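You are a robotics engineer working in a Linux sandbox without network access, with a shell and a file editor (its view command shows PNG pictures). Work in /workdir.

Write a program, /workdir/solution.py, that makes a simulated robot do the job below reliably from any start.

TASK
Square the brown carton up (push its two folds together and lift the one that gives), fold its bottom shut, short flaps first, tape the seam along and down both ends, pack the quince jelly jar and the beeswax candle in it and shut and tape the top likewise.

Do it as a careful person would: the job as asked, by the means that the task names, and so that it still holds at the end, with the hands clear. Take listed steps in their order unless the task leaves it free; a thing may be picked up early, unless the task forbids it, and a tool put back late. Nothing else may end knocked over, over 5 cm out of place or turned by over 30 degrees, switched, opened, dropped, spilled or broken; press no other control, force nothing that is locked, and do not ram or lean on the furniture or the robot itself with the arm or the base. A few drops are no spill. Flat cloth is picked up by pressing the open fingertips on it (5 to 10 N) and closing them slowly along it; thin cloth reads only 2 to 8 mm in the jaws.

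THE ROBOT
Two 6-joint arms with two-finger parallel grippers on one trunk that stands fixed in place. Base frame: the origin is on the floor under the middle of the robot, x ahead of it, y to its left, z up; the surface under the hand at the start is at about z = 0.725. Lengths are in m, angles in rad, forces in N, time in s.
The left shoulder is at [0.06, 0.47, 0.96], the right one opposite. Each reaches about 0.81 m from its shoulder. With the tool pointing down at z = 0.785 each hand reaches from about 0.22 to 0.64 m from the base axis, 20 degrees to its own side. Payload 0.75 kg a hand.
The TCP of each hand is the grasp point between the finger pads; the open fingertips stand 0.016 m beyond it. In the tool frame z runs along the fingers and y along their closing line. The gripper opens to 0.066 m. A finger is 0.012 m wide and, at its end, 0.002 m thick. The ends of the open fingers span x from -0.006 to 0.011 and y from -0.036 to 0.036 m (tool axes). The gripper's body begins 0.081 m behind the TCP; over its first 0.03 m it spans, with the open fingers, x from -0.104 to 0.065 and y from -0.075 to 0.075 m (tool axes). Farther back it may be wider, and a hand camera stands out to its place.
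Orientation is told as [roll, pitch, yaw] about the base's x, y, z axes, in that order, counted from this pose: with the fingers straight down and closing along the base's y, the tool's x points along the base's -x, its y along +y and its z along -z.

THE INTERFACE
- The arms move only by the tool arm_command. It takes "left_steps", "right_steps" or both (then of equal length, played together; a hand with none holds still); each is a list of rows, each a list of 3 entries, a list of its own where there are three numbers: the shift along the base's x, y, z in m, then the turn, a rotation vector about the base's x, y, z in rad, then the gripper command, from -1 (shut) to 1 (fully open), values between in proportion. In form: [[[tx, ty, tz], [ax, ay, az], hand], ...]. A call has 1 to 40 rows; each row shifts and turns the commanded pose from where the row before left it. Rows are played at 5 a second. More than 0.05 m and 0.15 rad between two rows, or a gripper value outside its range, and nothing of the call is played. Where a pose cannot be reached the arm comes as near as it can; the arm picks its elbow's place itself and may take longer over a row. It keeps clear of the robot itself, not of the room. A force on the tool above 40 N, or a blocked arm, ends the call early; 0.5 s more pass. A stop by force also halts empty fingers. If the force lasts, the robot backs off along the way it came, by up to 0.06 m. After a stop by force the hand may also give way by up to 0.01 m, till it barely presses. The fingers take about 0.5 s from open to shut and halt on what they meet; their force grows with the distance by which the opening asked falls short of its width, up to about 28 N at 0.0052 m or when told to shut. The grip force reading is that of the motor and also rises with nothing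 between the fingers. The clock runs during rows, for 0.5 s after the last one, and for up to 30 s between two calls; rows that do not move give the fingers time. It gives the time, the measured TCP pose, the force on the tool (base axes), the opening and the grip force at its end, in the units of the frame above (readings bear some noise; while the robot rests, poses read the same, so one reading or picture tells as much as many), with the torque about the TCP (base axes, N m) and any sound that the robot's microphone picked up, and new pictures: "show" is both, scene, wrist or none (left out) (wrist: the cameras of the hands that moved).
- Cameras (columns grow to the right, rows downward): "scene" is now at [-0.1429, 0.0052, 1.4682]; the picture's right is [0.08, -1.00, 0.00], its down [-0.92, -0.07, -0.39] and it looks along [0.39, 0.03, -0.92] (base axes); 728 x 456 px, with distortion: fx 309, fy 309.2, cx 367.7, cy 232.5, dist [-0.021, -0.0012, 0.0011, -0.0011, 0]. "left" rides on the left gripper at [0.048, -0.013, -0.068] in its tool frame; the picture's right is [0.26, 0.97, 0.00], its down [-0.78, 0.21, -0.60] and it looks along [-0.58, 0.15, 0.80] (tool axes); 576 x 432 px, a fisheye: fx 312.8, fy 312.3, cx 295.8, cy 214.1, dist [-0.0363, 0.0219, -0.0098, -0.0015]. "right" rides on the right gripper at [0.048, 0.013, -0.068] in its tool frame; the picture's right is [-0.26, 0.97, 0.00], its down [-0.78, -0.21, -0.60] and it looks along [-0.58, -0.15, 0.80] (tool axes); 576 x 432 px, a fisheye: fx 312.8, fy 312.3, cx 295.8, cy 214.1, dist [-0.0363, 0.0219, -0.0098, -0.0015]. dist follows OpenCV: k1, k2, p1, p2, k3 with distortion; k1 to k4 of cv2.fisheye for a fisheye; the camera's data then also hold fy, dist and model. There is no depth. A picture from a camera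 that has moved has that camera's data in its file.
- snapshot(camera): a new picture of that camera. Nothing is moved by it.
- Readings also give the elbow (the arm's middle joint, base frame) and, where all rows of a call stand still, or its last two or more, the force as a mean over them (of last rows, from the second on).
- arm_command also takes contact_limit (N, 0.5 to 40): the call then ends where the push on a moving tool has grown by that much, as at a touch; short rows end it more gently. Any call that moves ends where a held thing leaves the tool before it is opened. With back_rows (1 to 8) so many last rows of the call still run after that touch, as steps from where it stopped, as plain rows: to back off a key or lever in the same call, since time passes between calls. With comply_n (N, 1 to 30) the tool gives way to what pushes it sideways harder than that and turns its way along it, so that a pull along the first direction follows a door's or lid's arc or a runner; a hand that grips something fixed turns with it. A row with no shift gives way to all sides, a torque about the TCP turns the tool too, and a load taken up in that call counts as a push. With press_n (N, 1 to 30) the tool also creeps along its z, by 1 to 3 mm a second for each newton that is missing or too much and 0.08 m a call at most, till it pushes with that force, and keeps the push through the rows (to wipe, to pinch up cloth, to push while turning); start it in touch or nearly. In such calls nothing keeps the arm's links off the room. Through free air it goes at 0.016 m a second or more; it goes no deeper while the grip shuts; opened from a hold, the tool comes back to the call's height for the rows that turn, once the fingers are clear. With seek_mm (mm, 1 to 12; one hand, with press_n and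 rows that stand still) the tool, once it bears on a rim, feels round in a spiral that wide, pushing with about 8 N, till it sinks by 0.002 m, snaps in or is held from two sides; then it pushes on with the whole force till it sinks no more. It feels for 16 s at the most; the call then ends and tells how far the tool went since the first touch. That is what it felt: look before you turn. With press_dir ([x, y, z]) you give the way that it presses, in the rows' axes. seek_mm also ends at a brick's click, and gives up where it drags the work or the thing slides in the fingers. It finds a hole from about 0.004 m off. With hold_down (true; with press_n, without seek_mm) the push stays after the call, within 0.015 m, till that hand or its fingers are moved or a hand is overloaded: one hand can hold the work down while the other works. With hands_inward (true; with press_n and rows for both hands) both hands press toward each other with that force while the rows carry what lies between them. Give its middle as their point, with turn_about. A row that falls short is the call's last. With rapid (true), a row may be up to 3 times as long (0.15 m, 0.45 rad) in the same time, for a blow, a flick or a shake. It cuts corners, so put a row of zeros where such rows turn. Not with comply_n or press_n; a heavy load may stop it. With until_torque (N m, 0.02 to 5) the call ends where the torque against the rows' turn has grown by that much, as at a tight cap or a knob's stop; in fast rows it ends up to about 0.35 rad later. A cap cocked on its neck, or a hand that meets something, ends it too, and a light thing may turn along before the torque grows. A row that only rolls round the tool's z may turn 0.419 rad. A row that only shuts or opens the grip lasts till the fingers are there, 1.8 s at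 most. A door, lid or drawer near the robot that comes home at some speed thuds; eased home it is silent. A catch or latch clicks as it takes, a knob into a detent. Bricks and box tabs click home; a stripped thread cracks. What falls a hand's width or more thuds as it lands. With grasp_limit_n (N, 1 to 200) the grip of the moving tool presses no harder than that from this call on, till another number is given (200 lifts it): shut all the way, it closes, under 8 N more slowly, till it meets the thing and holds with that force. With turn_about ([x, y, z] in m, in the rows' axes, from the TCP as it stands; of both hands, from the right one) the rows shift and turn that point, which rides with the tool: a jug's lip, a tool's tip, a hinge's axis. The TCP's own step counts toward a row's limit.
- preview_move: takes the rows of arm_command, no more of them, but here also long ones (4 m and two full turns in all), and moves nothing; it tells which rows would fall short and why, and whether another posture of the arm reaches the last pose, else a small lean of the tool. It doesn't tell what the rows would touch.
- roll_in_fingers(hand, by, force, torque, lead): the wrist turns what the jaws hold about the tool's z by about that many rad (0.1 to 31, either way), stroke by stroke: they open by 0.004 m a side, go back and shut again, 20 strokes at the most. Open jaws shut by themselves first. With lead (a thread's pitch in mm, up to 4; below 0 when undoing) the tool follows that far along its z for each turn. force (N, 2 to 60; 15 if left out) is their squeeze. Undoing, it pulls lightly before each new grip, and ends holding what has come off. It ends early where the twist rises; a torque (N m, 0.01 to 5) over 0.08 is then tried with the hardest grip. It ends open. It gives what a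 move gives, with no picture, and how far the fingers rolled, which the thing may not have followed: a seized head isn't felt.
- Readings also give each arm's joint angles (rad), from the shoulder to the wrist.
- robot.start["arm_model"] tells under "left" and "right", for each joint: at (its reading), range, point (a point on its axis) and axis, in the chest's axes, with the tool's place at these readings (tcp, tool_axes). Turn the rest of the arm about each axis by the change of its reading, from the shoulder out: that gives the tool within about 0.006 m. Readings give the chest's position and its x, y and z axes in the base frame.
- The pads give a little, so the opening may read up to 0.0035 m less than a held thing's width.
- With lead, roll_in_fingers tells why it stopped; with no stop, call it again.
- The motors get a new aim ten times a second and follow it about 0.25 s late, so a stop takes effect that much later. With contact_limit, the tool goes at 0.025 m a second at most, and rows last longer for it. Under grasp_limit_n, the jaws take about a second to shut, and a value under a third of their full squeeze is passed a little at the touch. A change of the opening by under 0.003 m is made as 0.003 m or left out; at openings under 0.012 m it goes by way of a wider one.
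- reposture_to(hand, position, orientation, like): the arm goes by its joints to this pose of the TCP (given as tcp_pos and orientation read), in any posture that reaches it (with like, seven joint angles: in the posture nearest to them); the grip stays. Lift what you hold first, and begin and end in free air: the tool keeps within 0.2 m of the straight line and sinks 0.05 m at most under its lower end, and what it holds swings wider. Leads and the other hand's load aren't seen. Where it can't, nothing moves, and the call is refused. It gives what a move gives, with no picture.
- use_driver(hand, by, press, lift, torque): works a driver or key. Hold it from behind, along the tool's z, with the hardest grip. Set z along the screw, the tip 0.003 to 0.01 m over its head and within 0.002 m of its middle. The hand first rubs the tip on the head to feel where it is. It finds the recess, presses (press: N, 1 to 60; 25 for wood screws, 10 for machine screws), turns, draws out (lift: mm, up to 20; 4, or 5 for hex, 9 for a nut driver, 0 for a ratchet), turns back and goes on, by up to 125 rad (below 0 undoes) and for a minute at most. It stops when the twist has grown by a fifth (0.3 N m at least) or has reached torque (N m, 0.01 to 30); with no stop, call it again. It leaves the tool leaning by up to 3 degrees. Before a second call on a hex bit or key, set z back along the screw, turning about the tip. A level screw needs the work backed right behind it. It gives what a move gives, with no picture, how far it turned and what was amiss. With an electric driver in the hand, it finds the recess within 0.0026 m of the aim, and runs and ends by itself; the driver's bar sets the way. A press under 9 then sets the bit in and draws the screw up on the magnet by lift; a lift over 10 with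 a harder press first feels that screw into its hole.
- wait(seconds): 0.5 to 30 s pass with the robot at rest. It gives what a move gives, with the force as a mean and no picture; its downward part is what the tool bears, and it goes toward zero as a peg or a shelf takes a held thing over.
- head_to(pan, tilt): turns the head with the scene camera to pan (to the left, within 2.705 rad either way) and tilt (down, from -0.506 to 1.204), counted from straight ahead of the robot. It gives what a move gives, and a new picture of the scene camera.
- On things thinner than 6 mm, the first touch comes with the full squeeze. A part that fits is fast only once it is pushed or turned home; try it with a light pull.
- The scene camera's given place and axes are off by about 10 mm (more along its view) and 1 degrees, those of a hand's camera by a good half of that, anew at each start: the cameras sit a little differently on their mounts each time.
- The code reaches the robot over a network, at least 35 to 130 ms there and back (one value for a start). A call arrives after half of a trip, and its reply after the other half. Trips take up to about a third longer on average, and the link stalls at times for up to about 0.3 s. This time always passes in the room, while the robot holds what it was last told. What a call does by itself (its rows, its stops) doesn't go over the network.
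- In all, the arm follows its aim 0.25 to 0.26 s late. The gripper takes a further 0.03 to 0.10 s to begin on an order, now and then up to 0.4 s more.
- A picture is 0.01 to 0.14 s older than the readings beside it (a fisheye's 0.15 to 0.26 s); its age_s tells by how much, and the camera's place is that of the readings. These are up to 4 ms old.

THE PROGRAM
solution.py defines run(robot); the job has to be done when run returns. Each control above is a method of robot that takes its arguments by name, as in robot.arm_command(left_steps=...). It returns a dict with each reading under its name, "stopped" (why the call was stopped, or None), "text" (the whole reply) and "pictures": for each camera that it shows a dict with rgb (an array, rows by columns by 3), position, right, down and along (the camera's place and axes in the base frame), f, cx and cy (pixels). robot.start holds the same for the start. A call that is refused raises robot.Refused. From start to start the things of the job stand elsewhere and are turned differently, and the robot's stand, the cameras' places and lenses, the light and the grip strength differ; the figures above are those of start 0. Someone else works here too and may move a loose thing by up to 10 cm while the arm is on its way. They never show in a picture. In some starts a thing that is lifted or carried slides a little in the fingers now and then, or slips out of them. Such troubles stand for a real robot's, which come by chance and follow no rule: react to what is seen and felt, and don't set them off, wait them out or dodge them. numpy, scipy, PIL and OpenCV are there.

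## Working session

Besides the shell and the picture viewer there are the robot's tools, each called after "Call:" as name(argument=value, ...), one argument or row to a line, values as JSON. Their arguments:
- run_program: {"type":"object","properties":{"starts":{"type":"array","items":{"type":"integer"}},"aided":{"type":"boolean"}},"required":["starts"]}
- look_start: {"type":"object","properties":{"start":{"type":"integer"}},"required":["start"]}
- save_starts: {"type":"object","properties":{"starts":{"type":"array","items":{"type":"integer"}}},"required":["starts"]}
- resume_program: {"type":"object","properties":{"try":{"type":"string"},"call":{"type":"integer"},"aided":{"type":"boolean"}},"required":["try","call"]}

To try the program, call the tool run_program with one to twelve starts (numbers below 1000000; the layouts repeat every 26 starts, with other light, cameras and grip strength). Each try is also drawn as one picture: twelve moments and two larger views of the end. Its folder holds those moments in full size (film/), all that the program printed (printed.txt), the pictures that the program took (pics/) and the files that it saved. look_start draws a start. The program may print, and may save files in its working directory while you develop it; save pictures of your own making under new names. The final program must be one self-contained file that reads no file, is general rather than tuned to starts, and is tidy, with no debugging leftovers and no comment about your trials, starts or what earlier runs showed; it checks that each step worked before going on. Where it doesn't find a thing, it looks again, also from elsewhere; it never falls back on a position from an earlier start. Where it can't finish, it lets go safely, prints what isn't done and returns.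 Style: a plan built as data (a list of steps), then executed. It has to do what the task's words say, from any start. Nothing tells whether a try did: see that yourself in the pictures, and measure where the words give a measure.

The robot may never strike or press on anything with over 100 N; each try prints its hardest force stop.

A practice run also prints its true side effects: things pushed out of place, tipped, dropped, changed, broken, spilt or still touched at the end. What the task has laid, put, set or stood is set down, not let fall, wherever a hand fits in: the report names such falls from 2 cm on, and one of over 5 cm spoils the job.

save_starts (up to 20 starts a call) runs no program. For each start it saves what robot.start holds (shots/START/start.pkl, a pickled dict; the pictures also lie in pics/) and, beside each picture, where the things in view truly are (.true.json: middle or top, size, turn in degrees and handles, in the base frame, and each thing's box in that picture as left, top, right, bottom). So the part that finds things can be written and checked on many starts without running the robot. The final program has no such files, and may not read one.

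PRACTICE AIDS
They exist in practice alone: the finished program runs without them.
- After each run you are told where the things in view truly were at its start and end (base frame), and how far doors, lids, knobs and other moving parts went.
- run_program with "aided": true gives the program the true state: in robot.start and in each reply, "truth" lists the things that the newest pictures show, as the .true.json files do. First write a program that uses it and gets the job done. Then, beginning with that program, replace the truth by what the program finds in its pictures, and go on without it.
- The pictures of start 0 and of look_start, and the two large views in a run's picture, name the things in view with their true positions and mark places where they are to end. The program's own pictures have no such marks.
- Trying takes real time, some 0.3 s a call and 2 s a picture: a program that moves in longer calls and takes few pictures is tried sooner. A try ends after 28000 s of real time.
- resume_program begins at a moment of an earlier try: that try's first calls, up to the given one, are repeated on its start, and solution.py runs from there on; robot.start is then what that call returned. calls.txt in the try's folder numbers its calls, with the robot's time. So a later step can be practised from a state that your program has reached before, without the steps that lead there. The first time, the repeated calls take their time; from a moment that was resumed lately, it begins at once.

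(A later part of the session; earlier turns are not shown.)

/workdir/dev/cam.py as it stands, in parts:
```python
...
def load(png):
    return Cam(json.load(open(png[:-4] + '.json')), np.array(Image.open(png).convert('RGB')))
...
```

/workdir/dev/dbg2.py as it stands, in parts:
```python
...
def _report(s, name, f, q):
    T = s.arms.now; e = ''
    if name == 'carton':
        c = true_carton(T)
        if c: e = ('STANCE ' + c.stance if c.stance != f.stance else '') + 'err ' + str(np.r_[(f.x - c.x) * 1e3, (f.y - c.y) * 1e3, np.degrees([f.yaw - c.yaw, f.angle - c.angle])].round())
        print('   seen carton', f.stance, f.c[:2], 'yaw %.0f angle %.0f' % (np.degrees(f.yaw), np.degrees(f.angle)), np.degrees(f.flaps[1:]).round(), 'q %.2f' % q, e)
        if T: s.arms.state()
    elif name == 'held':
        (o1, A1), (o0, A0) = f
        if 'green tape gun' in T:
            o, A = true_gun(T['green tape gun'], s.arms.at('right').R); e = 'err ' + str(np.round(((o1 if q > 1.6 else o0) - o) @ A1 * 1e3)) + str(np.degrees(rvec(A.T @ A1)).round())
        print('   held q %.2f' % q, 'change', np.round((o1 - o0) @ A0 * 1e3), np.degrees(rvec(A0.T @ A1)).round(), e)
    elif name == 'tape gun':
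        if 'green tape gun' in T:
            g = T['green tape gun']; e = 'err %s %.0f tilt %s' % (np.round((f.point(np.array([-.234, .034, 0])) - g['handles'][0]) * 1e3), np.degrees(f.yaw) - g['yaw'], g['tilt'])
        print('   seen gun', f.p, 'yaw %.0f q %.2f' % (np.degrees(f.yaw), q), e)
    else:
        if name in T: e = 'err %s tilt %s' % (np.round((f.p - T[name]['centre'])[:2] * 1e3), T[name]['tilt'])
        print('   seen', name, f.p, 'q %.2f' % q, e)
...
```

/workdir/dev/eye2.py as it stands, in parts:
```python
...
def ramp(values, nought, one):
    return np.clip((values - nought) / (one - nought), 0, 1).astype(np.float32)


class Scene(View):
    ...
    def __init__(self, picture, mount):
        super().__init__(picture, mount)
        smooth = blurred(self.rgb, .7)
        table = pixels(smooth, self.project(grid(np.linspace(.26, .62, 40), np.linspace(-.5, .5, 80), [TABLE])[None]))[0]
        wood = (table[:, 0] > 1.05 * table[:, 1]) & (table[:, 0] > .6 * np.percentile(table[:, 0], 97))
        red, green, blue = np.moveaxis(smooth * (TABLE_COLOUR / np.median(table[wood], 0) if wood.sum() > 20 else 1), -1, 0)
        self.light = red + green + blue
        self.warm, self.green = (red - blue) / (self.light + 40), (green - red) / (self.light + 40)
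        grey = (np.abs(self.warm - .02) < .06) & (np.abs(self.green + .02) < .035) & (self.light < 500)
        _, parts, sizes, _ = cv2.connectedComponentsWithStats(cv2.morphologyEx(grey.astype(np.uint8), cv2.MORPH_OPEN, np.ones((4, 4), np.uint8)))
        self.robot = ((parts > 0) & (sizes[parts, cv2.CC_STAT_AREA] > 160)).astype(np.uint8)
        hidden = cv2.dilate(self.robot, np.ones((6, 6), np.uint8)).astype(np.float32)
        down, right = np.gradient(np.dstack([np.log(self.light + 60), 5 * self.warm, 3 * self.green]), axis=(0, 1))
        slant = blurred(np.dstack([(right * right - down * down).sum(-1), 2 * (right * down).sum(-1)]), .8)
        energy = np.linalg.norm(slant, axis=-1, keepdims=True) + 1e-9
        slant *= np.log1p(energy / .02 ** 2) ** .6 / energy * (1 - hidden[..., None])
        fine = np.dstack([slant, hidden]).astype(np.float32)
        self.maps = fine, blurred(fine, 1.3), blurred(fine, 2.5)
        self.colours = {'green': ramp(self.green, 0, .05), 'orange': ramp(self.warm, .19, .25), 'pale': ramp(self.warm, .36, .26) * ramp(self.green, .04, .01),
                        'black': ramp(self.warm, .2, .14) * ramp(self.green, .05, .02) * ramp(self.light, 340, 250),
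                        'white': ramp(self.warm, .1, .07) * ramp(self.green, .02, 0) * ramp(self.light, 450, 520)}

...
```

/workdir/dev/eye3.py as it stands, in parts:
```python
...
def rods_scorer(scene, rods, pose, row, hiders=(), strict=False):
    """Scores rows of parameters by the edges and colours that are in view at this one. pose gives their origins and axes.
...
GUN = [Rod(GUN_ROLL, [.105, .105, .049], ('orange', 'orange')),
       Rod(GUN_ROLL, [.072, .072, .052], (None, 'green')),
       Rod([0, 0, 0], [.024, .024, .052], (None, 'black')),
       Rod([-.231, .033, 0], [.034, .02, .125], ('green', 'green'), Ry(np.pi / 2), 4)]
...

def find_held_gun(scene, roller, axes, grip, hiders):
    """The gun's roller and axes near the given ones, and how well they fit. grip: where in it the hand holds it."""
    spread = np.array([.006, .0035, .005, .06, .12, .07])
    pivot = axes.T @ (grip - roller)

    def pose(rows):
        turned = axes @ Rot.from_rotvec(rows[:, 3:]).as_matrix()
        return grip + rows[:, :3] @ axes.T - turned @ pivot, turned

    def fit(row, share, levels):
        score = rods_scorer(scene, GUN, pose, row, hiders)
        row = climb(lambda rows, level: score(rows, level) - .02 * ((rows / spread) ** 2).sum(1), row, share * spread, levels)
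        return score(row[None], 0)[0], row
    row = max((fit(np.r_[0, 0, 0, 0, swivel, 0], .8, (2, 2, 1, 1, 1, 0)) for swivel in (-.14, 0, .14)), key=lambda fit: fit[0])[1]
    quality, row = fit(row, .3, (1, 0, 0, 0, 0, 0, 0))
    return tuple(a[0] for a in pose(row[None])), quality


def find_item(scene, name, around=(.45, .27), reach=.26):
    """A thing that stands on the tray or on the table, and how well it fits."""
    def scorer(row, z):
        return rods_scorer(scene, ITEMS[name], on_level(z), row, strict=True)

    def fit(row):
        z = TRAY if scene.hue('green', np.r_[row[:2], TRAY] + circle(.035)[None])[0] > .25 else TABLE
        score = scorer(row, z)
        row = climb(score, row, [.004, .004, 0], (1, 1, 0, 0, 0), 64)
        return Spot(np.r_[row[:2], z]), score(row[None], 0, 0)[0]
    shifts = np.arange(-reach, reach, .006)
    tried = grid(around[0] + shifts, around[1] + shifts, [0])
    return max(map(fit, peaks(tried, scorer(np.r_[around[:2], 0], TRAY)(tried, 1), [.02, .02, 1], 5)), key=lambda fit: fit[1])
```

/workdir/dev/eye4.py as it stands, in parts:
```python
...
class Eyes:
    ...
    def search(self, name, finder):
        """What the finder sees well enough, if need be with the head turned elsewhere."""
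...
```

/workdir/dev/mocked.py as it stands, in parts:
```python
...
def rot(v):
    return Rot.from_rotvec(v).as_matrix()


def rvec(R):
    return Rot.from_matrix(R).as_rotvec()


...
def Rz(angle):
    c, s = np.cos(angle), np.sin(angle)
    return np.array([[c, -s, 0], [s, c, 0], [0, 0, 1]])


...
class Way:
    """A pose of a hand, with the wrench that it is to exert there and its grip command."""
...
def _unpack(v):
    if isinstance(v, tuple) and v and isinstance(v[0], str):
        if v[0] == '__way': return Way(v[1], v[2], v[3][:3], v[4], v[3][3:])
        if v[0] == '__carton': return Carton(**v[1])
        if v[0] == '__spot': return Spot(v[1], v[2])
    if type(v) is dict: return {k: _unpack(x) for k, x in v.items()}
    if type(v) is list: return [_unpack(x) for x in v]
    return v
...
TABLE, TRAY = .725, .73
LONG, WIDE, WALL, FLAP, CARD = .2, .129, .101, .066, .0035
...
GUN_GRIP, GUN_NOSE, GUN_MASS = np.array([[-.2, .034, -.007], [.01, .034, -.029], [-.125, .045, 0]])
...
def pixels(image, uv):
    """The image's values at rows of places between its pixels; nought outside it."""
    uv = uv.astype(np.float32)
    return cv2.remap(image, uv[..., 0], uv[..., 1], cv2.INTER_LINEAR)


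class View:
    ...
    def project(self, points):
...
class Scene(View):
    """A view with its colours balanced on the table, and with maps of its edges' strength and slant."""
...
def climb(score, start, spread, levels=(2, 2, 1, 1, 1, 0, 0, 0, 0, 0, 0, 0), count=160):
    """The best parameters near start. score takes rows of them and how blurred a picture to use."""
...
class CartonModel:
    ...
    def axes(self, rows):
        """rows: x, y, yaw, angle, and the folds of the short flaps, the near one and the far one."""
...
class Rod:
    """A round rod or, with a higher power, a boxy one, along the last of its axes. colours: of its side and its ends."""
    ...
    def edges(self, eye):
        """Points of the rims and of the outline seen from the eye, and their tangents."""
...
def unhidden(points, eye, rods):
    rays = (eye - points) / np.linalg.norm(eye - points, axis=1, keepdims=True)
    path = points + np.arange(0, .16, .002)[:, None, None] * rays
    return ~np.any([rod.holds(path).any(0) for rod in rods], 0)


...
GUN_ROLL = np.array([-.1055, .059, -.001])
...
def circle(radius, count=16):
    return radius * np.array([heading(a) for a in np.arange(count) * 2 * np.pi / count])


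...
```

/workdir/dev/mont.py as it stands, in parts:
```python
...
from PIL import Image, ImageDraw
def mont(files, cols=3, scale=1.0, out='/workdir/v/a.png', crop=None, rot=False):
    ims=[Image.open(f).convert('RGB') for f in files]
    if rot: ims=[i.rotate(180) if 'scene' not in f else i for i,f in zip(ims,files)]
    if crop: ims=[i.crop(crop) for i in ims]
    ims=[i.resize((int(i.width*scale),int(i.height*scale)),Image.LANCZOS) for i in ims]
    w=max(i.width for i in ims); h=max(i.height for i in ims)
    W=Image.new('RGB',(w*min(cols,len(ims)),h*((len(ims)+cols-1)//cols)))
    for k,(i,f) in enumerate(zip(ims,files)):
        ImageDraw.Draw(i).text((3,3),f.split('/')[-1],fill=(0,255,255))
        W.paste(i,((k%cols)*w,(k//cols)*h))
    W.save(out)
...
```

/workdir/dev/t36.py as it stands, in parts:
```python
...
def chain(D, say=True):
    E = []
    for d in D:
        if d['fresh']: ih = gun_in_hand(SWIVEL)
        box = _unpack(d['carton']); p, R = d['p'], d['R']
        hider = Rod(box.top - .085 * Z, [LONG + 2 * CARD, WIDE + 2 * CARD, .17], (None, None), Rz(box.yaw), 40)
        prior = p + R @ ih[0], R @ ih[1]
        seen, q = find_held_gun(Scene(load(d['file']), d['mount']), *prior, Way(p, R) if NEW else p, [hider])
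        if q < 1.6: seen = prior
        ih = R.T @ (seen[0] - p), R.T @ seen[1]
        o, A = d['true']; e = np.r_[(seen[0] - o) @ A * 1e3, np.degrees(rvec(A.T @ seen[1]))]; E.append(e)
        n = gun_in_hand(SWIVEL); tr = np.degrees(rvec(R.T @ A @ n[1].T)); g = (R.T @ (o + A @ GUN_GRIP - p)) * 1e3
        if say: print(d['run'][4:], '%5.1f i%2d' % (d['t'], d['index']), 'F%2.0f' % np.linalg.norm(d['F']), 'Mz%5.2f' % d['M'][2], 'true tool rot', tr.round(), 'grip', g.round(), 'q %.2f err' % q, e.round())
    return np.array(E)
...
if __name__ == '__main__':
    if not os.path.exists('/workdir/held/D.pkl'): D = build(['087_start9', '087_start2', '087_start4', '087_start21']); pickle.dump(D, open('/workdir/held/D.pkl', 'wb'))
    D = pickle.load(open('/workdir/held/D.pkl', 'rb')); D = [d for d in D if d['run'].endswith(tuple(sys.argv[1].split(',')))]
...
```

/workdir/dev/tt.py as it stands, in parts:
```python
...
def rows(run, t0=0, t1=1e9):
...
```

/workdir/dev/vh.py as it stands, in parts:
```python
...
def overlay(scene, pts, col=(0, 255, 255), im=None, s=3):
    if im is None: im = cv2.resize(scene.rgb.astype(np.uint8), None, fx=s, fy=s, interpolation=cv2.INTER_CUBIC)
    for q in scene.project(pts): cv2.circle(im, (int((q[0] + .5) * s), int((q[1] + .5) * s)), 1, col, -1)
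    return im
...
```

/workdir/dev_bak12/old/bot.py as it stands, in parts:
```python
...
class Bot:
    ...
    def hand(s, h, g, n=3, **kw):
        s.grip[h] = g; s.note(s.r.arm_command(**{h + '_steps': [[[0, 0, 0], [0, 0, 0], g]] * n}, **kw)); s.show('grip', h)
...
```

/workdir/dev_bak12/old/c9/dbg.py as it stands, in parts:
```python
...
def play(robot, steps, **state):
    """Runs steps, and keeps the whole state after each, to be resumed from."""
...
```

```bash
cd /workdir/dev; python3 - <<'EOF'
s = open('eye3.py').read()
a = s.index('def find_held_gun'); b = s.index('def find_item')
s = s[:a] + '''def find_held_gun(scene, roller, axes, hand, hiders):
    """The gun's roller and axes near the given ones, and how well they fit.
    It may have swivelled between the pads, and the wrist may have rolled within its play."""
    spread = np.array([.006, .0035, .005, .05, .11, .12])
    pivot = axes.T @ (hand.p - roller)

    def pose(rows):
        turned = Rot.from_rotvec(rows[:, 3:] @ hand.R.T).as_matrix() @ axes
        return hand.p + rows[:, :3] @ hand.R.T - turned @ pivot, turned

    def fit(row, share, levels):
        score = rods_scorer(scene, GUN, pose, row, hiders)
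        row = climb(lambda rows, level: score(rows, level) - .02 * ((rows / spread) ** 2).sum(1), row, share * spread, levels)
        return score(row[None], 0)[0], row
    starts = (0, 0), (-.14, 0), (.14, 0), (0, -.17), (0, .17)
    row = max((fit(np.r_[0, 0, 0, 0, start], .7, (2, 2, 1, 1, 1, 0)) for start in starts), key=lambda fit: fit[0])[1]
    quality, row = fit(row, .3, (1, 0, 0, 0, 0, 0, 0))
    return tuple(a[0] for a in pose(row[None])), quality


''' + s[b:]
open('eye3.py', 'w').write(s)
EOF
python3 t36.py start2,start4,start21,start9 v | sed 's/  */ /g; s/\. / /g; s/\.\]/]/g; s/true tool rot//; s/start//' > /tmp/new.txt; tail -1 /tmp/new.txt; python3 - <<'EOF'
import re
for f in ('/tmp/old.txt','/tmp/new.txt'):
    print(f)
    for l in open(f):
        m = re.search(r'err \[(.*)\]', l)
        if m:
            e = [abs(float(x)) for x in m.group(1).split()]
            if max(e[:3]) > 11 or max(e[3:]) > 4: print(l.rstrip())
EOF
```

```text
151 time 62.37344717979431 mean [ 3.4 3.6 -0.5 -1.2 0.2 0.6] rms [4.7 5.5 2.6 4.7 0.8 1.4] 90% [7.7 8.6 4.6 5 1.1 2.4]
/tmp/old.txt
2 537.0 i 7 F 7 Mz-0.62  [ 2 -12 -5] grip [ -0 -1 -13] q 2.76 err [ -2 -21 7 -14 0 -8]
2 693.9 i10 F 0 Mz 0.01  [-2 -8 5] grip [ 5 -2 -12] q 2.95 err [-1 0 -0 -9 1 1]
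2 1135.7 i22 F 7 Mz 0.02  [-3 -8 -3] grip [ 4 3 -10] q 2.22 err [10 7 -1 -5 -0 0]
2 1247.5 i24 F 0 Mz 0.04  [4 1 6] grip [ 8 -7 -16] q 2.60 err [ -4 -42 10 -9 -1 -9]
4 594.6 i 9 F 0 Mz 0.04  [-1 -0 9] grip [14 2 3] q 2.88 err [ 8 15 -0 -6 1 2]
21 355.0 i 7 F 0 Mz-0.04  [ -2 1 -10] grip [27 1 12] q 2.55 err [ 11 26 -10 -2 3 6]
21 375.0 i 7 F 0 Mz-0.02  [ -3 1 -10] grip [34 1 14] q 2.62 err [ 6 18 -4 -1 1 4]
21 383.2 i 7 F 9 Mz 0.42  [ 1 15 9] grip [35 8 4] q 2.80 err [ 12 55 -40 -9 9 13]
21 396.2 i 7 F 0 Mz-0.07  [-4 2 -1] grip [34 5 9] q 2.63 err [12 28 -9 0 2 6]
21 942.0 i 9 F 0 Mz 0.28  [ 4 -9 2] grip [ 1 -7 -7] q 2.54 err [16 -0 -5 -1 0 0]
21 947.9 i 9 F 7 Mz-0.26  [ 8 -9 -1] grip [-0 -7 -8] q 2.44 err [13 -5 -6 -0 0 -1]
21 963.5 i 9 F 0 Mz 0.26  [ 3 -7 8] grip [ 3 -6 -7] q 2.57 err [13 0 -3 -1 -0 1]
21 969.5 i 9 F 7 Mz 0.29  [ 4 -6 8] grip [ 3 -8 -8] q 2.66 err [12 -2 -8 -0 1 -0]
/tmp/new.txt
9 254.4 i 6 F 0 Mz 0.01  [-1 -0 -1] grip [ 6 1 -1] q 2.86 err [ 2 7 -2 -7 1 2]
9 765.6 i20 F 0 Mz 0.05  [-0 -0 -1] grip [ 6 1 -0] q 2.98 err [ 2 10 -3 -12 2 2]
9 768.5 i21 F 0 Mz 0.00  [-0 -0 -0] grip [6 0 0] q 2.80 err [ 3 16 -6 -18 3 4]
9 772.4 i21 F 0 Mz 0.02  [ 0 -1 -0] grip [7 1 0] q 2.78 err [ 2 10 -4 -19 3 2]
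9 778.8 i21 F 7 Mz-0.87  [ 6 -2 -6] grip [8 2 1] q 2.79 err [ 4 2 5 -25 2 -1]
9 793.1 i21 F 0 Mz 0.11  [ 1 -5 -4] grip [9 3 0] q 2.24 err [ 4 7 -7 -18 3 1]
9 798.4 i21 F 7 Mz 0.04  [-1 -4 -4] grip [ 7 3 -0] q 2.09 err [ 5 8 -8 -20 4 1]
9 823.6 i22 F 0 Mz 0.14  [-1 -5 -3] grip [7 3 1] q 2.20 err [ 3 3 3 -7 -0 -0]
9 828.8 i22 F 7 Mz 0.02  [-1 -4 -3] grip [ 7 3 -0] q 2.30 err [ 4 -1 1 -6 -0 -1]
2 437.4 i10 F 0 Mz 0.02  [ -0 -11 0] grip [ 5 0 -13] q 2.72 err [ 5 11 -2 -11 2 4]
2 529.8 i 7 F 0 Mz 0.02  [-5 -8 -2] grip [ 0 -0 -16] q 2.94 err [ 3 23 -5 -12 2 5]
2 537.0 i 7 F 7 Mz-0.62  [ 2 -12 -5] grip [ -0 -1 -13] q 2.75 err [ 3 -5 3 -15 1 -3]
2 693.9 i10 F 0 Mz 0.01  [-2 -8 5] grip [ 5 -2 -12] q 2.88 err [ 4 11 -1 -9 1 4]
2 1074.6 i20 F 0 Mz 0.05  [ -2 -11 -2] grip [ 1 -6 -15] q 2.87 err [ 8 13 -0 -2 -0 4]
2 1135.7 i22 F 7 Mz 0.02  [-3 -8 -3] grip [ 4 3 -10] q 2.21 err [ 9 7 -1 -5 -0 0]
2 1247.5 i24 F 0 Mz 0.04  [4 1 6] grip [ 8 -7 -16] q 2.98 err [ -1 1 -2 -10 2 3]
4 594.6 i 9 F 0 Mz 0.04  [-1 -0 9] grip [14 2 3] q 2.90 err [ 9 17 0 -8 1 2]
21 375.0 i 7 F 0 Mz-0.02  [ -3 1 -10] grip [34 1 14] q 2.63 err [ 5 14 -3 0 2 4]
21 383.2 i 7 F 9 Mz 0.42  [ 1 15 9] grip [35 8 4] q 2.89 err [ 5 12 -7 -4 4 4]
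21 942.0 i 9 F 0 Mz 0.28  [ 4 -9 2] grip [ 1 -7 -7] q 2.52 err [16 -2 -5 -1 -0 0]
21 947.9 i 9 F 7 Mz-0.26  [ 8 -9 -1] grip [-0 -7 -8] q 2.46 err [14 -6 -6 -1 -0 -1]
21 963.5 i 9 F 0 Mz 0.26  [ 3 -7 8] grip [ 3 -6 -7] q 2.57 err [13 0 -4 0 -0 1]
21 969.5 i 9 F 7 Mz 0.29  [ 4 -6 8] grip [ 3 -8 -8] q 2.65 err [13 -3 -9 0 1 -0]
```

```bash
cd /workdir/dev; python3 - <<'EOF'
s = open('eye3.py').read()
a = s.index('def find_held_gun'); b = s.index('def find_item')
s = s[:a] + '''def find_held_gun(scene, roller, axes, hand, hiders):
    """The gun's roller and axes near the given ones, and how well they fit.
    It lies flat between the pads, but may have swivelled there, and the wrist may have rolled within its play."""
    spread = np.array(eval(os.environ['SP']))
    pivot, level = axes.T @ (hand.p - roller), rot(np.cross(hand.R[:, 1], axes[:, 1])) @ axes

    def pose(rows):
        turned = Rot.from_rotvec(rows[:, 3:] @ hand.R.T).as_matrix() @ level
        return hand.p + rows[:, :3] @ hand.R.T - turned @ pivot, turned

    def fit(row, share, levels):
        likeness = rods_scorer(scene, GUN, pose, row, hiders)

        def score(rows, level):
            return likeness(rows, level) - .02 * ((rows / spread) ** 2).sum(1)
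        row = climb(score, row, share * spread, levels)
        return score(row[None], 0)[0], row
    starts = (0, 0), (-.14, 0), (.14, 0), (0, -.17), (0, .17)
    row = max((fit(np.r_[0, 0, 0, 0, start], .7, (2, 2, 1, 1, 1, 0)) for start in starts), key=lambda fit: fit[0])[1]
    quality, row = fit(row, .3, (1, 0, 0, 0, 0, 0, 0))
    return tuple(a[0] for a in pose(row[None])), quality


''' + s[b:]
open('eye3.py', 'w').write(s)
EOF
cat > t37.sh <<'EOF'
f=/tmp/new$2.txt
SP="$1" python3 t36.py start2,start4,start21,start9 v | sed 's/  */ /g; s/\. / /g; s/\.\]/]/g; s/true tool rot//; s/start//' > $f; echo $1; tail -1 $f; python3 - <<EOF2
import re
for l in open('$f'):
    m = re.search(r'err \[(.*)\]', l)
    if m:
        e = [abs(float(x)) for x in m.group(1).split()]
        if max(e[1:3]) > 11 or max(e[3:]) > 4: print(l.rstrip())
EOF2
EOF
(bash t37.sh '[.006, .0035, .005, .05, .11, .13]' a > /tmp/a.txt &  bash t37.sh '[.006, .0035, .005, .035, .11, .12]' b > /tmp/b.txt; wait); cat /tmp/a.txt /tmp/b.txt
```

```text
[.006, .0035, .005, .05, .11, .13]
151 time 62.485103368759155 mean [ 3.7 3.6 -0.6 -0.1 0 0.5] rms [4.9 5.3 2.8 2.6 0.7 1.3] 90% [7.6 9.2 4 2.9 1 1.9]
9 765.6 i20 F 0 Mz 0.05  [-0 -0 -1] grip [ 6 1 -0] q 2.76 err [ 2 10 -3 -12 2 3]
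2 437.4 i10 F 0 Mz 0.02  [ -0 -11 0] grip [ 5 0 -13] q 2.49 err [ 8 16 -3 -11 2 6]
2 537.0 i 7 F 7 Mz-0.62  [ 2 -12 -5] grip [ -0 -1 -13] q 2.57 err [ 3 11 -5 -11 3 3]
2 643.5 i 9 F 7 Mz-0.29  [-6 -6 -1] grip [ 9 10 -7] q 1.95 err [ -2 4 -16 6 3 0]
2 693.9 i10 F 0 Mz 0.01  [-2 -8 5] grip [ 5 -2 -12] q 2.72 err [ 5 12 -2 -9 1 5]
2 1074.6 i20 F 0 Mz 0.05  [ -2 -11 -2] grip [ 1 -6 -15] q 2.71 err [ 8 12 -0 -2 -0 4]
2 1247.5 i24 F 0 Mz 0.04  [4 1 6] grip [ 8 -7 -16] q 2.76 err [ -2 0 -2 -10 1 3]
4 334.3 i 7 F 0 Mz-0.01  [-4 -7 -3] grip [10 -0 -1] q 2.69 err [ 6 15 -2 1 1 4]
4 594.6 i 9 F 0 Mz 0.04  [-1 -0 9] grip [14 2 3] q 2.79 err [ 9 17 -0 -7 1 2]
21 383.2 i 7 F 9 Mz 0.42  [ 1 15 9] grip [35 8 4] q 2.82 err [ 5 12 -8 -3 4 3]
21 653.4 i 7 F 0 Mz 0.09  [-6 -1 -9] grip [18 4 6] q 2.63 err [ 3 6 -3 5 0 0]
21 1019.6 i 9 F 7 Mz-0.18  [ 8 -7 1] grip [ 1 -7 -8] q 2.35 err [11 -2 6 -5 -1 -0]
[.006, .0035, .005, .035, .11, .12]
151 time 61.370386838912964 mean [ 3.8 3.8 -0.6 -0 -0 0.5] rms [5 5.7 2.9 2.5 0.7 1.4] 90% [8.1 9.2 4.4 3.4 0.9 2.2]
2 259.0 i 6 F 0 Mz 0.06  [ -2 -11 -0] grip [ 0 -4 -15] q 2.67 err [ 6 12 1 -3 -0 4]
2 437.4 i10 F 0 Mz 0.02  [ -0 -11 0] grip [ 5 0 -13] q 2.43 err [ 8 16 -4 -11 2 6]
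2 525.1 i 7 F 0 Mz 0.07  [-8 -7 -4] grip [ -0 -0 -16] q 2.65 err [ 3 9 -3 5 -0 2]
2 537.0 i 7 F 7 Mz-0.62  [ 2 -12 -5] grip [ -0 -1 -13] q 2.62 err [ 2 10 -6 -10 3 3]
2 643.5 i 9 F 7 Mz-0.29  [-6 -6 -1] grip [ 9 10 -7] q 1.93 err [ -3 5 -16 7 3 0]
2 693.9 i10 F 0 Mz 0.01  [-2 -8 5] grip [ 5 -2 -12] q 2.67 err [10 21 -4 -9 2 7]
2 1074.6 i20 F 0 Mz 0.05  [ -2 -11 -2] grip [ 1 -6 -15] q 2.72 err [ 8 13 -0 -2 -0 5]
2 1247.5 i24 F 0 Mz 0.04  [4 1 6] grip [ 8 -7 -16] q 2.75 err [ -2 1 -3 -10 2 3]
4 334.3 i 7 F 0 Mz-0.01  [-4 -7 -3] grip [10 -0 -1] q 2.69 err [ 6 15 -2 1 1 4]
4 594.6 i 9 F 0 Mz 0.04  [-1 -0 9] grip [14 2 3] q 2.76 err [ 8 17 -1 -6 1 3]
21 375.0 i 7 F 0 Mz-0.02  [ -3 1 -10] grip [34 1 14] q 2.49 err [ 4 12 -4 1 1 3]
21 396.2 i 7 F 0 Mz-0.07  [-4 2 -1] grip [34 5 9] q 2.57 err [ 3 12 -2 2 0 3]
21 653.4 i 7 F 0 Mz 0.09  [-6 -1 -9] grip [18 4 6] q 2.62 err [ 4 6 -3 5 -0 0]
21 1019.6 i 9 F 7 Mz-0.18  [ 8 -7 1] grip [ 1 -7 -8] q 2.36 err [10 -4 6 -6 -1 -1]
```

```bash
cd /workdir/dev; cat > t38.py <<'EOF'
import os; os.environ.setdefault('SP', '[.006, .0035, .005, .05, .11, .13]')
from t36 import *
D = pickle.load(open('/workdir/held/D.pkl', 'rb')); ims = []
for run, t in (('start2', 437.4), ('start2', 537.0), ('start9', 765.6)):
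    d = [d for d in D if d['run'].endswith(run) and abs(d['t'] - t) < .1][0]
    sc = Scene(load(d['file']), d['mount']); o, A = d['true']; box = _unpack(d['carton'])
    hider = Rod(box.top - .085 * Z, [LONG + 2 * CARD, WIDE + 2 * CARD, .17], (None, None), Rz(box.yaw), 40)
    seen, q = find_held_gun(sc, o, A, Way(d['p'], d['R']), [hider])
    print(q, np.r_[(seen[0] - o) @ A * 1e3, np.degrees(rvec(A.T @ seen[1]))].round())
    c = sc.project((o + A @ GUN_MASS)[None])[0].astype(int); s = 4; row = []
    for pose in (None, (o, A), seen):
        im = cv2.resize(sc.rgb.astype(np.uint8), None, fx=s, fy=s, interpolation=cv2.INTER_CUBIC)
        if pose:
            eye = (sc.place - pose[0]) @ pose[1]; P = np.vstack([r.edges(eye)[0] for r in GUN]); P = P[unhidden(P, eye, GUN)]
            im = overlay(sc, pose[0] + P @ pose[1].T, im=im, s=s)
        row.append(im[(c[1] - 42) * s:(c[1] + 42) * s, (c[0] - 55) * s:(c[0] + 55) * s])
    ims.append(np.hstack(row))
Image.fromarray(np.vstack(ims)).save('/workdir/v/a.png')
EOF
python3 t38.py
```

```text
Traceback (most recent call last):
  File "/workdir/dev/t38.py", line 6, in <module>
    sc = Scene(load(d['file']), d['mount']); o, A = d['true']; box = _unpack(d['carton'])
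                                                                     ^^^^^^^
NameError: name '_unpack' is not defined
```

View /workdir/v/a.png

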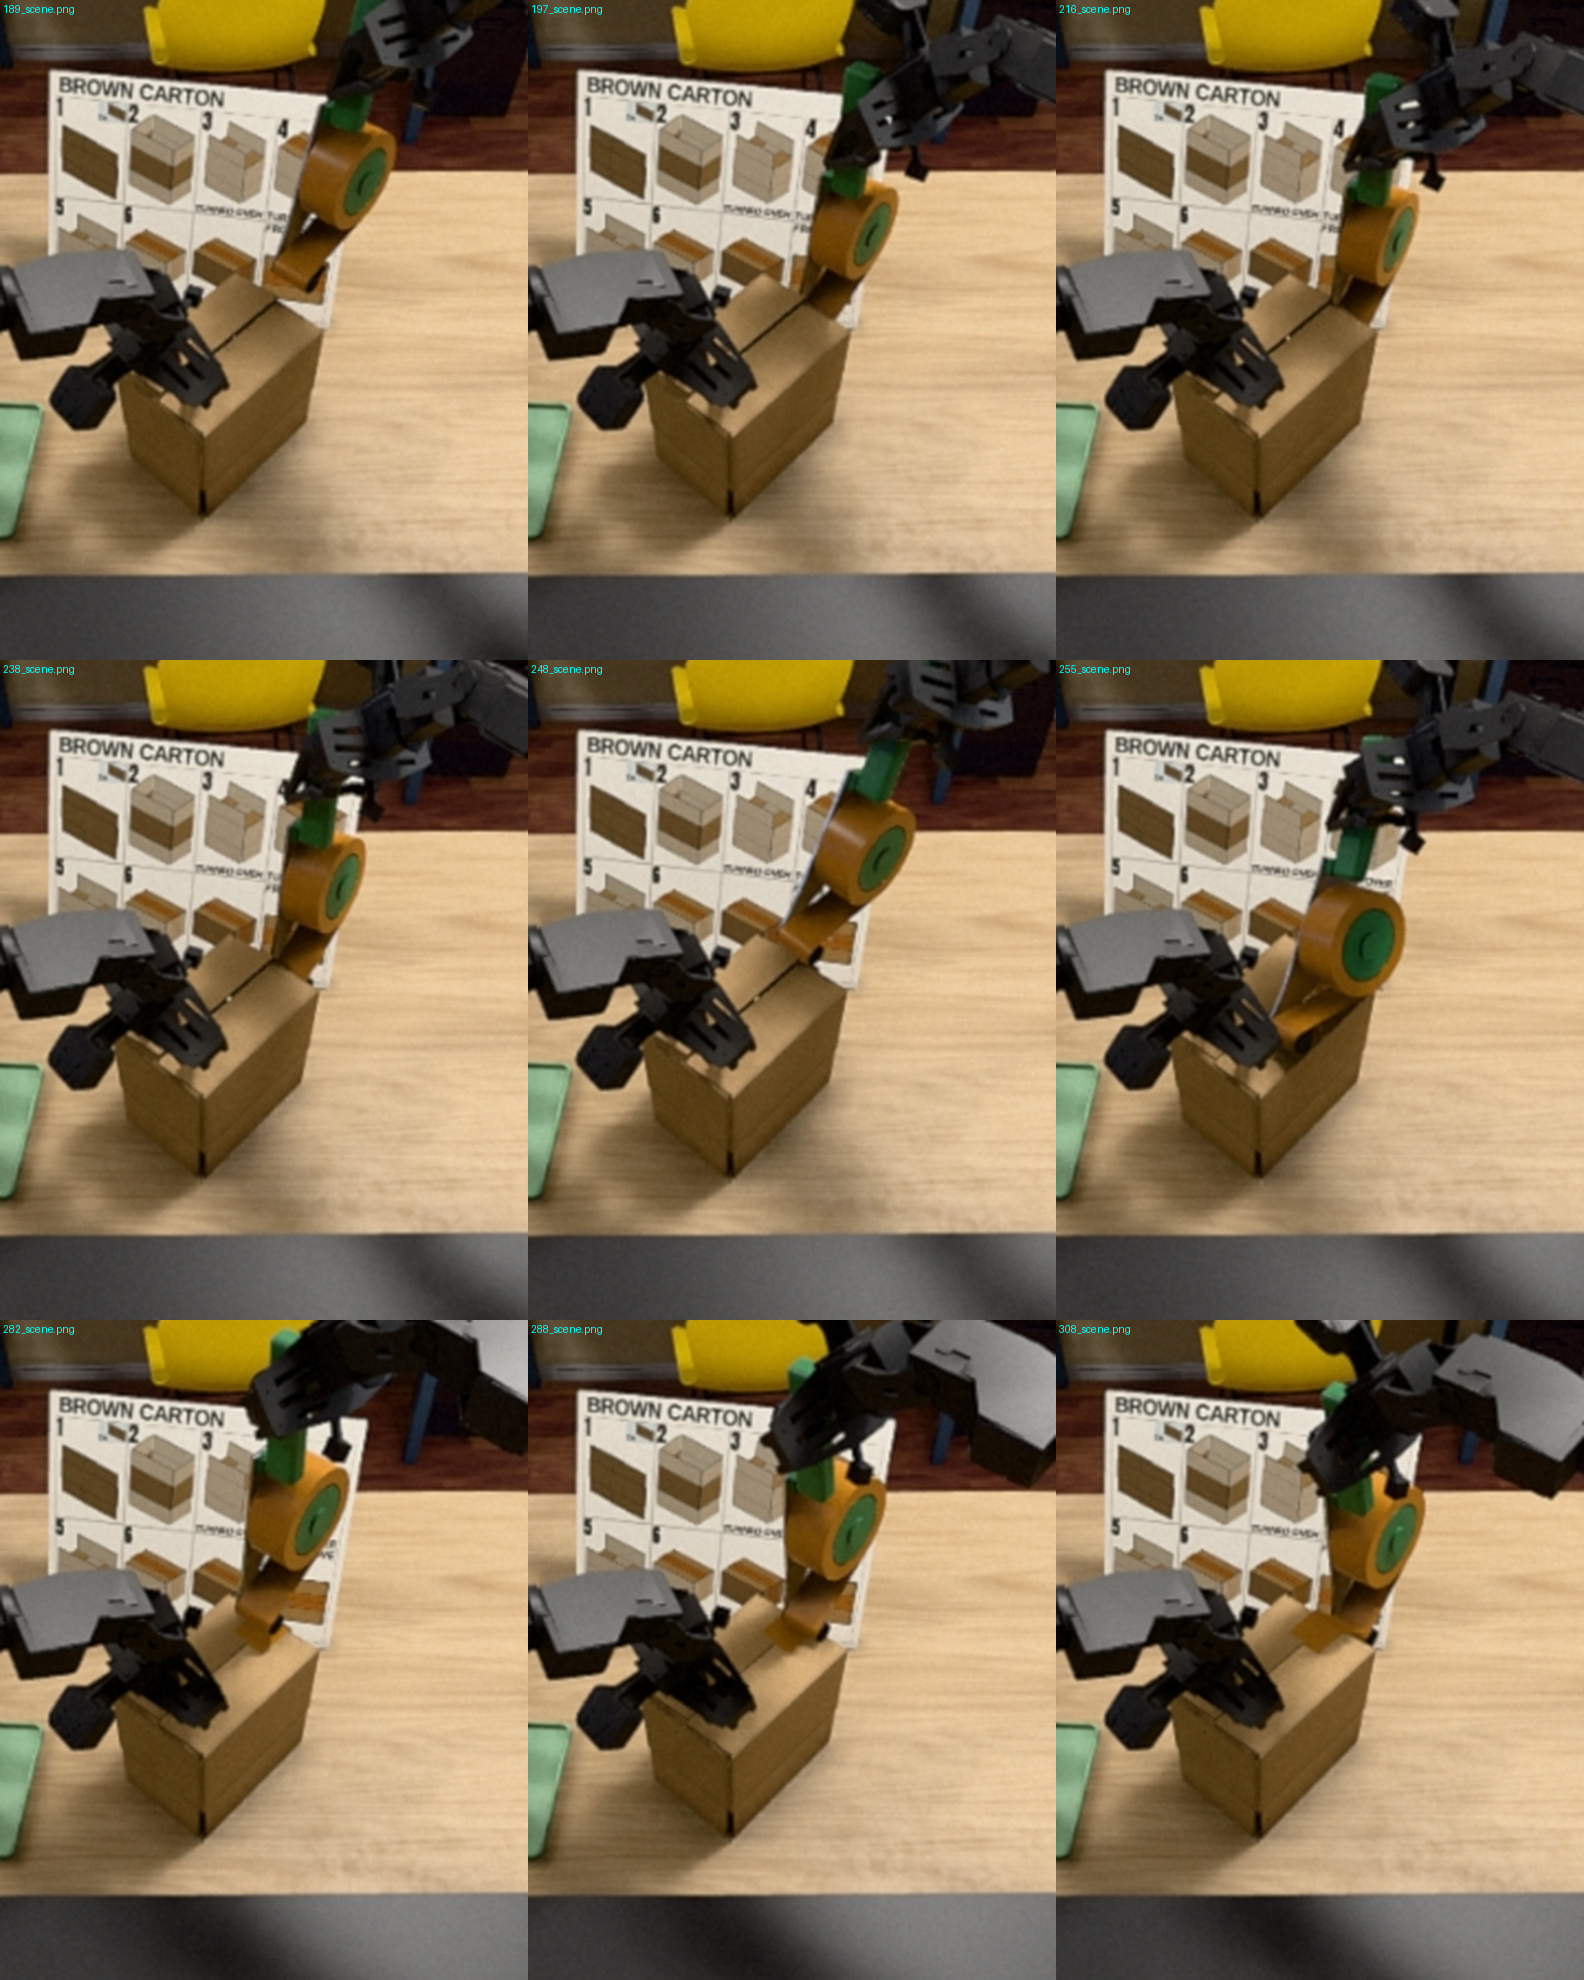

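```bash
cd /workdir/dev; sed -i 's/^from t36 import \*/from t36 import *\nfrom t36 import _unpack/' t38.py; python3 t38.py
```

```text
2.7750039107204665 [ 2.  4.  0.  2. -1.  1.]
2.620593863517925 [  2.  10.  -5. -11.   3.   3.]
2.7485846838152472 [ 1.  2.  1.  0. -1.  1.]
```

View /workdir/v/a.png

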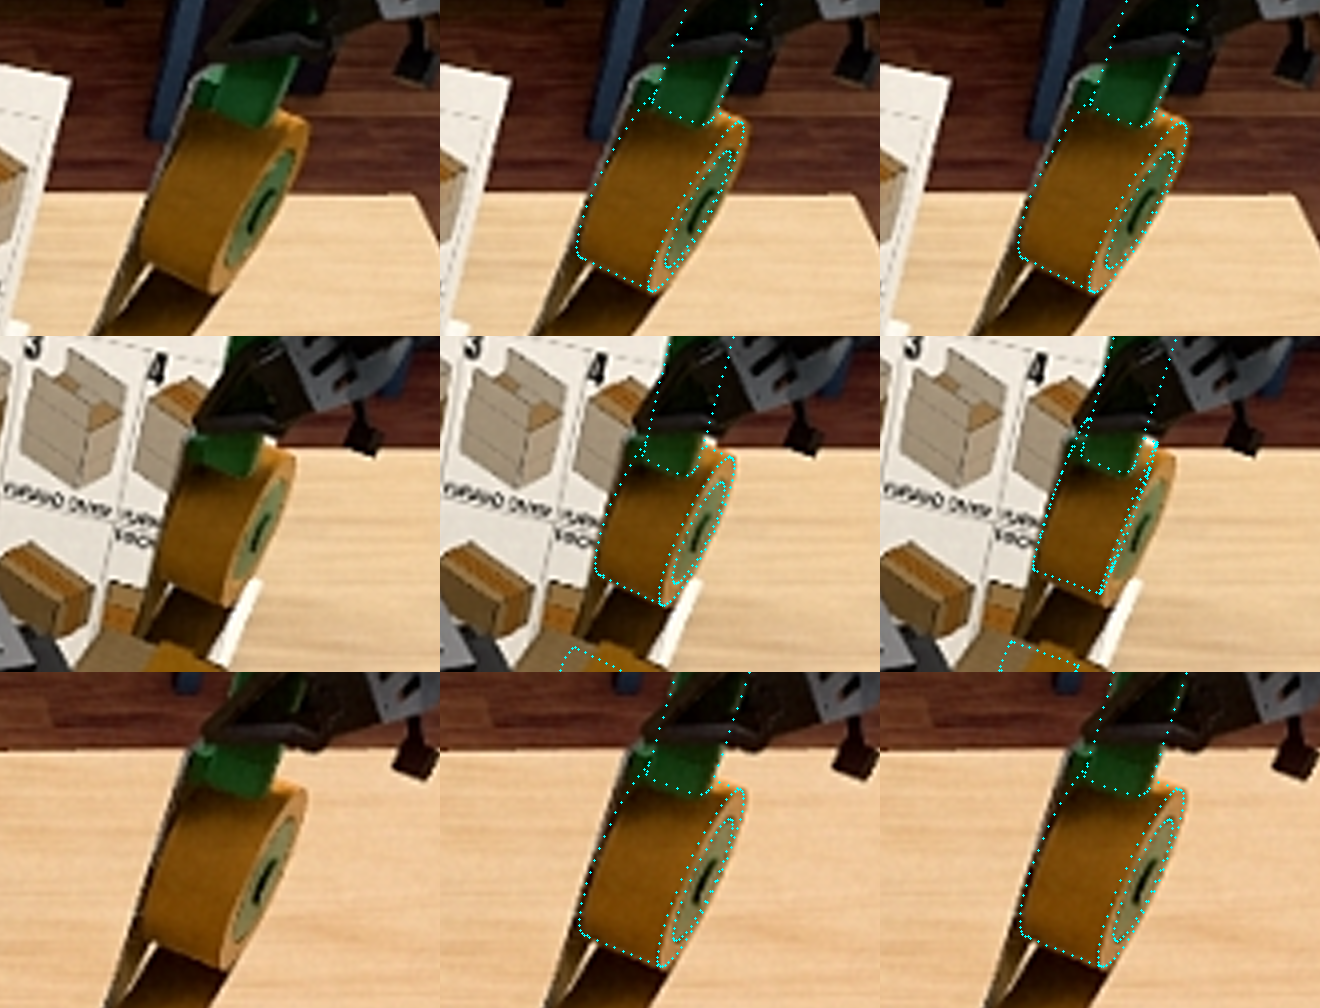

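```bash
cd /workdir/dev; cat > t39.py <<'EOF'
import os; os.environ.setdefault('SP', '[.006, .0035, .005, .05, .11, .13]')
from t36 import *
D = pickle.load(open('/workdir/held/D.pkl', 'rb')); R = {}
for d in D[::3]:
    sc = Scene(load(d['file']), d['mount']); o, A = d['true']
    for name, P in (('hub', GUN_ROLL + circle(.022) + [0, 0, .026]), ('end', GUN_ROLL + circle(.045) + [0, 0, .0245]), ('table', (np.array([.45, -.25, TABLE]) + circle(.05) - o) @ A)):
        uv = sc.project((o + P @ A.T)[None]); R.setdefault((name, d['run']), []).append([np.median(pixels(m, uv)) for m in (sc.warm, sc.green, sc.light / 1000)])
for k in sorted(R): v = np.array(R[k]); print(k, v.min(0), np.median(v, 0), v.max(0))
EOF
python3 t39.py
```

```text
('end', '087_start2') [ 0.242 -0.177  0.263] [ 0.333 -0.138  0.307] [ 0.436 -0.101  0.386]
('end', '087_start21') [ 0.332 -0.185  0.217] [ 0.409 -0.177  0.25 ] [ 0.456 -0.152  0.305]
('end', '087_start4') [ 0.361 -0.168  0.229] [ 0.422 -0.166  0.244] [ 0.443 -0.157  0.293]
('end', '087_start9') [ 0.277 -0.171  0.229] [ 0.312 -0.14   0.299] [ 0.424 -0.121  0.325]
('hub', '087_start2') [0.031 0.006 0.184] [0.092 0.067 0.253] [0.149 0.177 0.34 ]
('hub', '087_start21') [-0.004  0.009  0.147] [0.098 0.112 0.193] [0.156 0.226 0.249]
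('hub', '087_start4') [0.04  0.053 0.17 ] [0.092 0.132 0.187] [0.109 0.189 0.266]
('hub', '087_start9') [ 0.082 -0.015  0.163] [0.108 0.048 0.26 ] [0.145 0.112 0.271]
('table', '087_start2') [ 0.121 -0.063  0.589] [ 0.13  -0.061  0.605] [ 0.135 -0.053  0.616]
('table', '087_start21') [ 0.127 -0.063  0.563] [ 0.132 -0.062  0.6  ] [ 0.135 -0.055  0.623]
('table', '087_start4') [ 0.111 -0.054  0.591] [ 0.116 -0.048  0.606] [ 0.122 -0.042  0.618]
('table', '087_start9') [ 0.122 -0.063  0.501] [ 0.127 -0.059  0.6  ] [ 0.135 -0.056  0.612]
```

```bash
cd /workdir/dev; python3 - <<'EOF'
s = open('eye2.py').read()
s = s.replace("""self.colours = {'green': ramp(self.green, 0, .05), 'orange': ramp(self.warm, .19, .25), 'pale': ramp(self.warm, .36, .26) * ramp(self.green, .04, .01),
""", """self.colours = {'green': ramp(self.green, 0, .05), 'sage': ramp(self.green, -.05, -.01), 'orange': ramp(self.warm, .19, .25),
                        'pale': ramp(self.warm, .36, .26) * ramp(self.green, .04, .01),
""")
open('eye2.py', 'w').write(s)
s = open('eye3.py').read()
s = s.replace("Rod(GUN_ROLL, [.072, .072, .052], (None, 'green'))", "Rod(GUN_ROLL, [.072, .072, .052], (None, 'sage'))")
open('eye3.py', 'w').write(s)
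EOF
(bash t37.sh '[.006, .0035, .005, .05, .11, .13]' a > /tmp/a.txt &  bash t37.sh '[.006, .0035, .005, .065, .11, .13]' b > /tmp/b.txt; wait); cat /tmp/a.txt /tmp/b.txt
```

```text
[.006, .0035, .005, .05, .11, .13]
151 time 61.92227530479431 mean [ 3.8 3.6 -0.4 0 -0.1 0.5] rms [4.9 5.3 2.7 2.2 0.6 1.3] 90% [7.2 8.1 3.9 2.6 0.9 1.8]
2 437.4 i10 F 0 Mz 0.02  [ -0 -11 0] grip [ 5 0 -13] q 2.49 err [ 6 18 -4 -11 2 7]
2 643.5 i 9 F 7 Mz-0.29  [-6 -6 -1] grip [ 9 10 -7] q 1.96 err [ -2 4 -16 7 3 0]
2 693.9 i10 F 0 Mz 0.01  [-2 -8 5] grip [ 5 -2 -12] q 2.69 err [ 5 13 -2 -8 1 5]
2 1074.6 i20 F 0 Mz 0.05  [ -2 -11 -2] grip [ 1 -6 -15] q 2.71 err [ 8 13 -0 -2 -0 5]
2 1247.5 i24 F 0 Mz 0.04  [4 1 6] grip [ 8 -7 -16] q 2.76 err [ -2 -0 -2 -10 2 3]
4 334.3 i 7 F 0 Mz-0.01  [-4 -7 -3] grip [10 -0 -1] q 2.77 err [ 6 15 -2 1 1 4]
4 594.6 i 9 F 0 Mz 0.04  [-1 -0 9] grip [14 2 3] q 2.83 err [ 8 17 0 -6 1 3]
21 653.4 i 7 F 0 Mz 0.09  [-6 -1 -9] grip [18 4 6] q 2.66 err [ 4 6 -3 5 -0 0]
21 1019.6 i 9 F 7 Mz-0.18  [ 8 -7 1] grip [ 1 -7 -8] q 2.35 err [11 -1 6 -5 -1 0]
[.006, .0035, .005, .065, .11, .13]
151 time 63.231040239334106 mean [ 3.7 3.5 -0.3 -0 -0.1 0.5] rms [5 5 2.3 2.2 0.6 1.2] 90% [7.9 8.3 3.5 2.6 0.9 1.8]
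2 437.4 i10 F 0 Mz 0.02  [ -0 -11 0] grip [ 5 0 -13] q 2.54 err [ 5 11 -2 -11 2 4]
2 693.9 i10 F 0 Mz 0.01  [-2 -8 5] grip [ 5 -2 -12] q 2.78 err [ 5 13 -2 -9 1 5]
2 1247.5 i24 F 0 Mz 0.04  [4 1 6] grip [ 8 -7 -16] q 2.77 err [ -2 0 -2 -10 1 3]
4 334.3 i 7 F 0 Mz-0.01  [-4 -7 -3] grip [10 -0 -1] q 2.79 err [ 6 15 -2 1 1 4]
4 594.6 i 9 F 0 Mz 0.04  [-1 -0 9] grip [14 2 3] q 2.84 err [ 9 17 0 -8 1 2]
21 383.2 i 7 F 9 Mz 0.42  [ 1 15 9] grip [35 8 4] q 2.83 err [ 5 12 -7 -2 4 3]
```

```bash
cd /workdir/runs; grep -E "stayed\? ([2-9][0-9]|[0-9]{3}) mm" */log.txt | head -20; grep -l "moved" */*.txt | head; ls 087_start9; cat 087_start9/printed.txt | head -20; grep -h "under hand" */log.txt | awk '{print $4, $5, $6, $7, $8}' | tr '\n' ';' | cut -c1-1500
```

```text
082_start5/log.txt:   stayed? 184 mm q 1.09
082_start5/log.txt:   stayed? 172 mm q 1.10
082_start5/log.txt:   stayed? 163 mm q 1.21
082_start5/log.txt:   stayed? 177 mm q 0.67
082_start5/log.txt:   stayed? 174 mm q 1.00
074_start12/printed.txt
calls.txt
film
film.png
log.pkl
log.txt
pics
printed.txt
solution.py
states.pkl
sums_scene.pkl
>> try 0.0015 0.007 68.0
Done.
3.73 [-10. -5. 0.] ;3.43 [-11. -3. -5.] ;4.27 [13. 2. 0.] ;3.90 [12. 5. -5.] ;3.98 [ 8. -2. 0.];3.53 [ 1. -3. -5.];4.10 [ -6. -10. 0.];4.02 [-13. -5. -5.] ;3.69 [-5. -5. 0.] ;3.44 [-6. -8. -5.] ;4.23 [ 9. -8. 0.];3.67 [ 7. -6. -5.];3.93 [7. 2. 0.] ;3.60 [13. 7. -5.] ;4.35 [-2. -5. 0.] ;4.01 [ 3. -2. -5.];3.81 [-4. -5. 0.] ;3.55 [ 4. 1. -5.];4.12 [10. -3. 0.] ;3.79 [16. -1. -5.] ;
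```

```bash
cd /workdir/runs; for r in 087_start9 087_start2 087_start4 087_start21 085_start5 081*; do echo $r; awk '/==== STEP/{s=$4} /seen carton (inv|upr)/ && s=="fold_long" {print s, $0} /TRUE wall/ && (s=="hold_shut" || s=="check_tape" || s=="fold_long") {print s, $2, $3}' $r/log.txt | sed 's/  */ /g; s/seen carton//; s/wall//' | cut -c1-90 | tr '\n' ';' ; echo; done
```

```text
087_start9
fold_long  87;fold_long  inverted [ 0.399 -0.051] yaw -36 angle 87 [103. 53. 53.] q 2.06 err [-1. 1. -0.;fold_long  87;hold_shut  87;hold_shut  87;check_tape  87;fold_long  87;fold_long  upright [ 0.426 -0.045] yaw -36 angle 92 [103. 53. 53.] q 2.04 err [-2. 0. 0. -;fold_long  87;hold_shut  87;hold_shut  87;check_tape  87;
087_start2
fold_long  87;fold_long  inverted [ 0.398 -0.042] yaw -35 angle 88 [103. 53. 53.] q 2.06 err [-2. 2. -0.;fold_long  87;hold_shut  87;hold_shut  87;check_tape  87;check_tape  87;check_tape  87;hold_shut  87;hold_shut  87;check_tape  87;fold_long  87;fold_long  upright [ 0.425 -0.043] yaw -35 angle 93 [103. 53. 53.] q 2.06 err [-2. -0. 0. ;fold_long  87;hold_shut  87;hold_shut  87;check_tape  87;
087_start4
fold_long  87;fold_long  inverted [ 0.387 -0.055] yaw -37 angle 87 [103. 53. 53.] q 2.13 err [-1. -1. 0.;fold_long  87;hold_shut  87;hold_shut  87;hold_shut  87;hold_shut  87;hold_shut  87;hold_shut  87;hold_shut  87;hold_shut  87;hold_shut  87;hold_shut  87;hold_shut  87;hold_shut  87;
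087_start21
fold_long  87;fold_long  inverted [ 0.423 -0.039] yaw -43 angle 87 [103. 53. 53.] q 2.04 err [ 1. -1. 0.;fold_long  87;hold_shut  87;hold_shut  87;hold_shut  88;hold_shut  88;hold_shut  89;hold_shut  89;hold_shut  89;hold_shut  89;hold_shut  89;hold_shut  89;hold_shut  89;hold_shut  89;hold_shut  89;hold_shut  89;hold_shut  89;hold_shut  89;
085_start5

081_start7
fold_long  inverted [ 0.391 -0.055] yaw -35 angle 88 [103. 53. 53.] q 2.06 err [-1. -1. 0.;fold_long  87;hold_shut  87;check_tape  87;fold_long  upright [ 0.422 -0.053] yaw -36 angle 92 [103. 53. 53.] q 2.04 err [-2. -2. 1. ;fold_long  87;hold_shut  87;check_tape  87;
```

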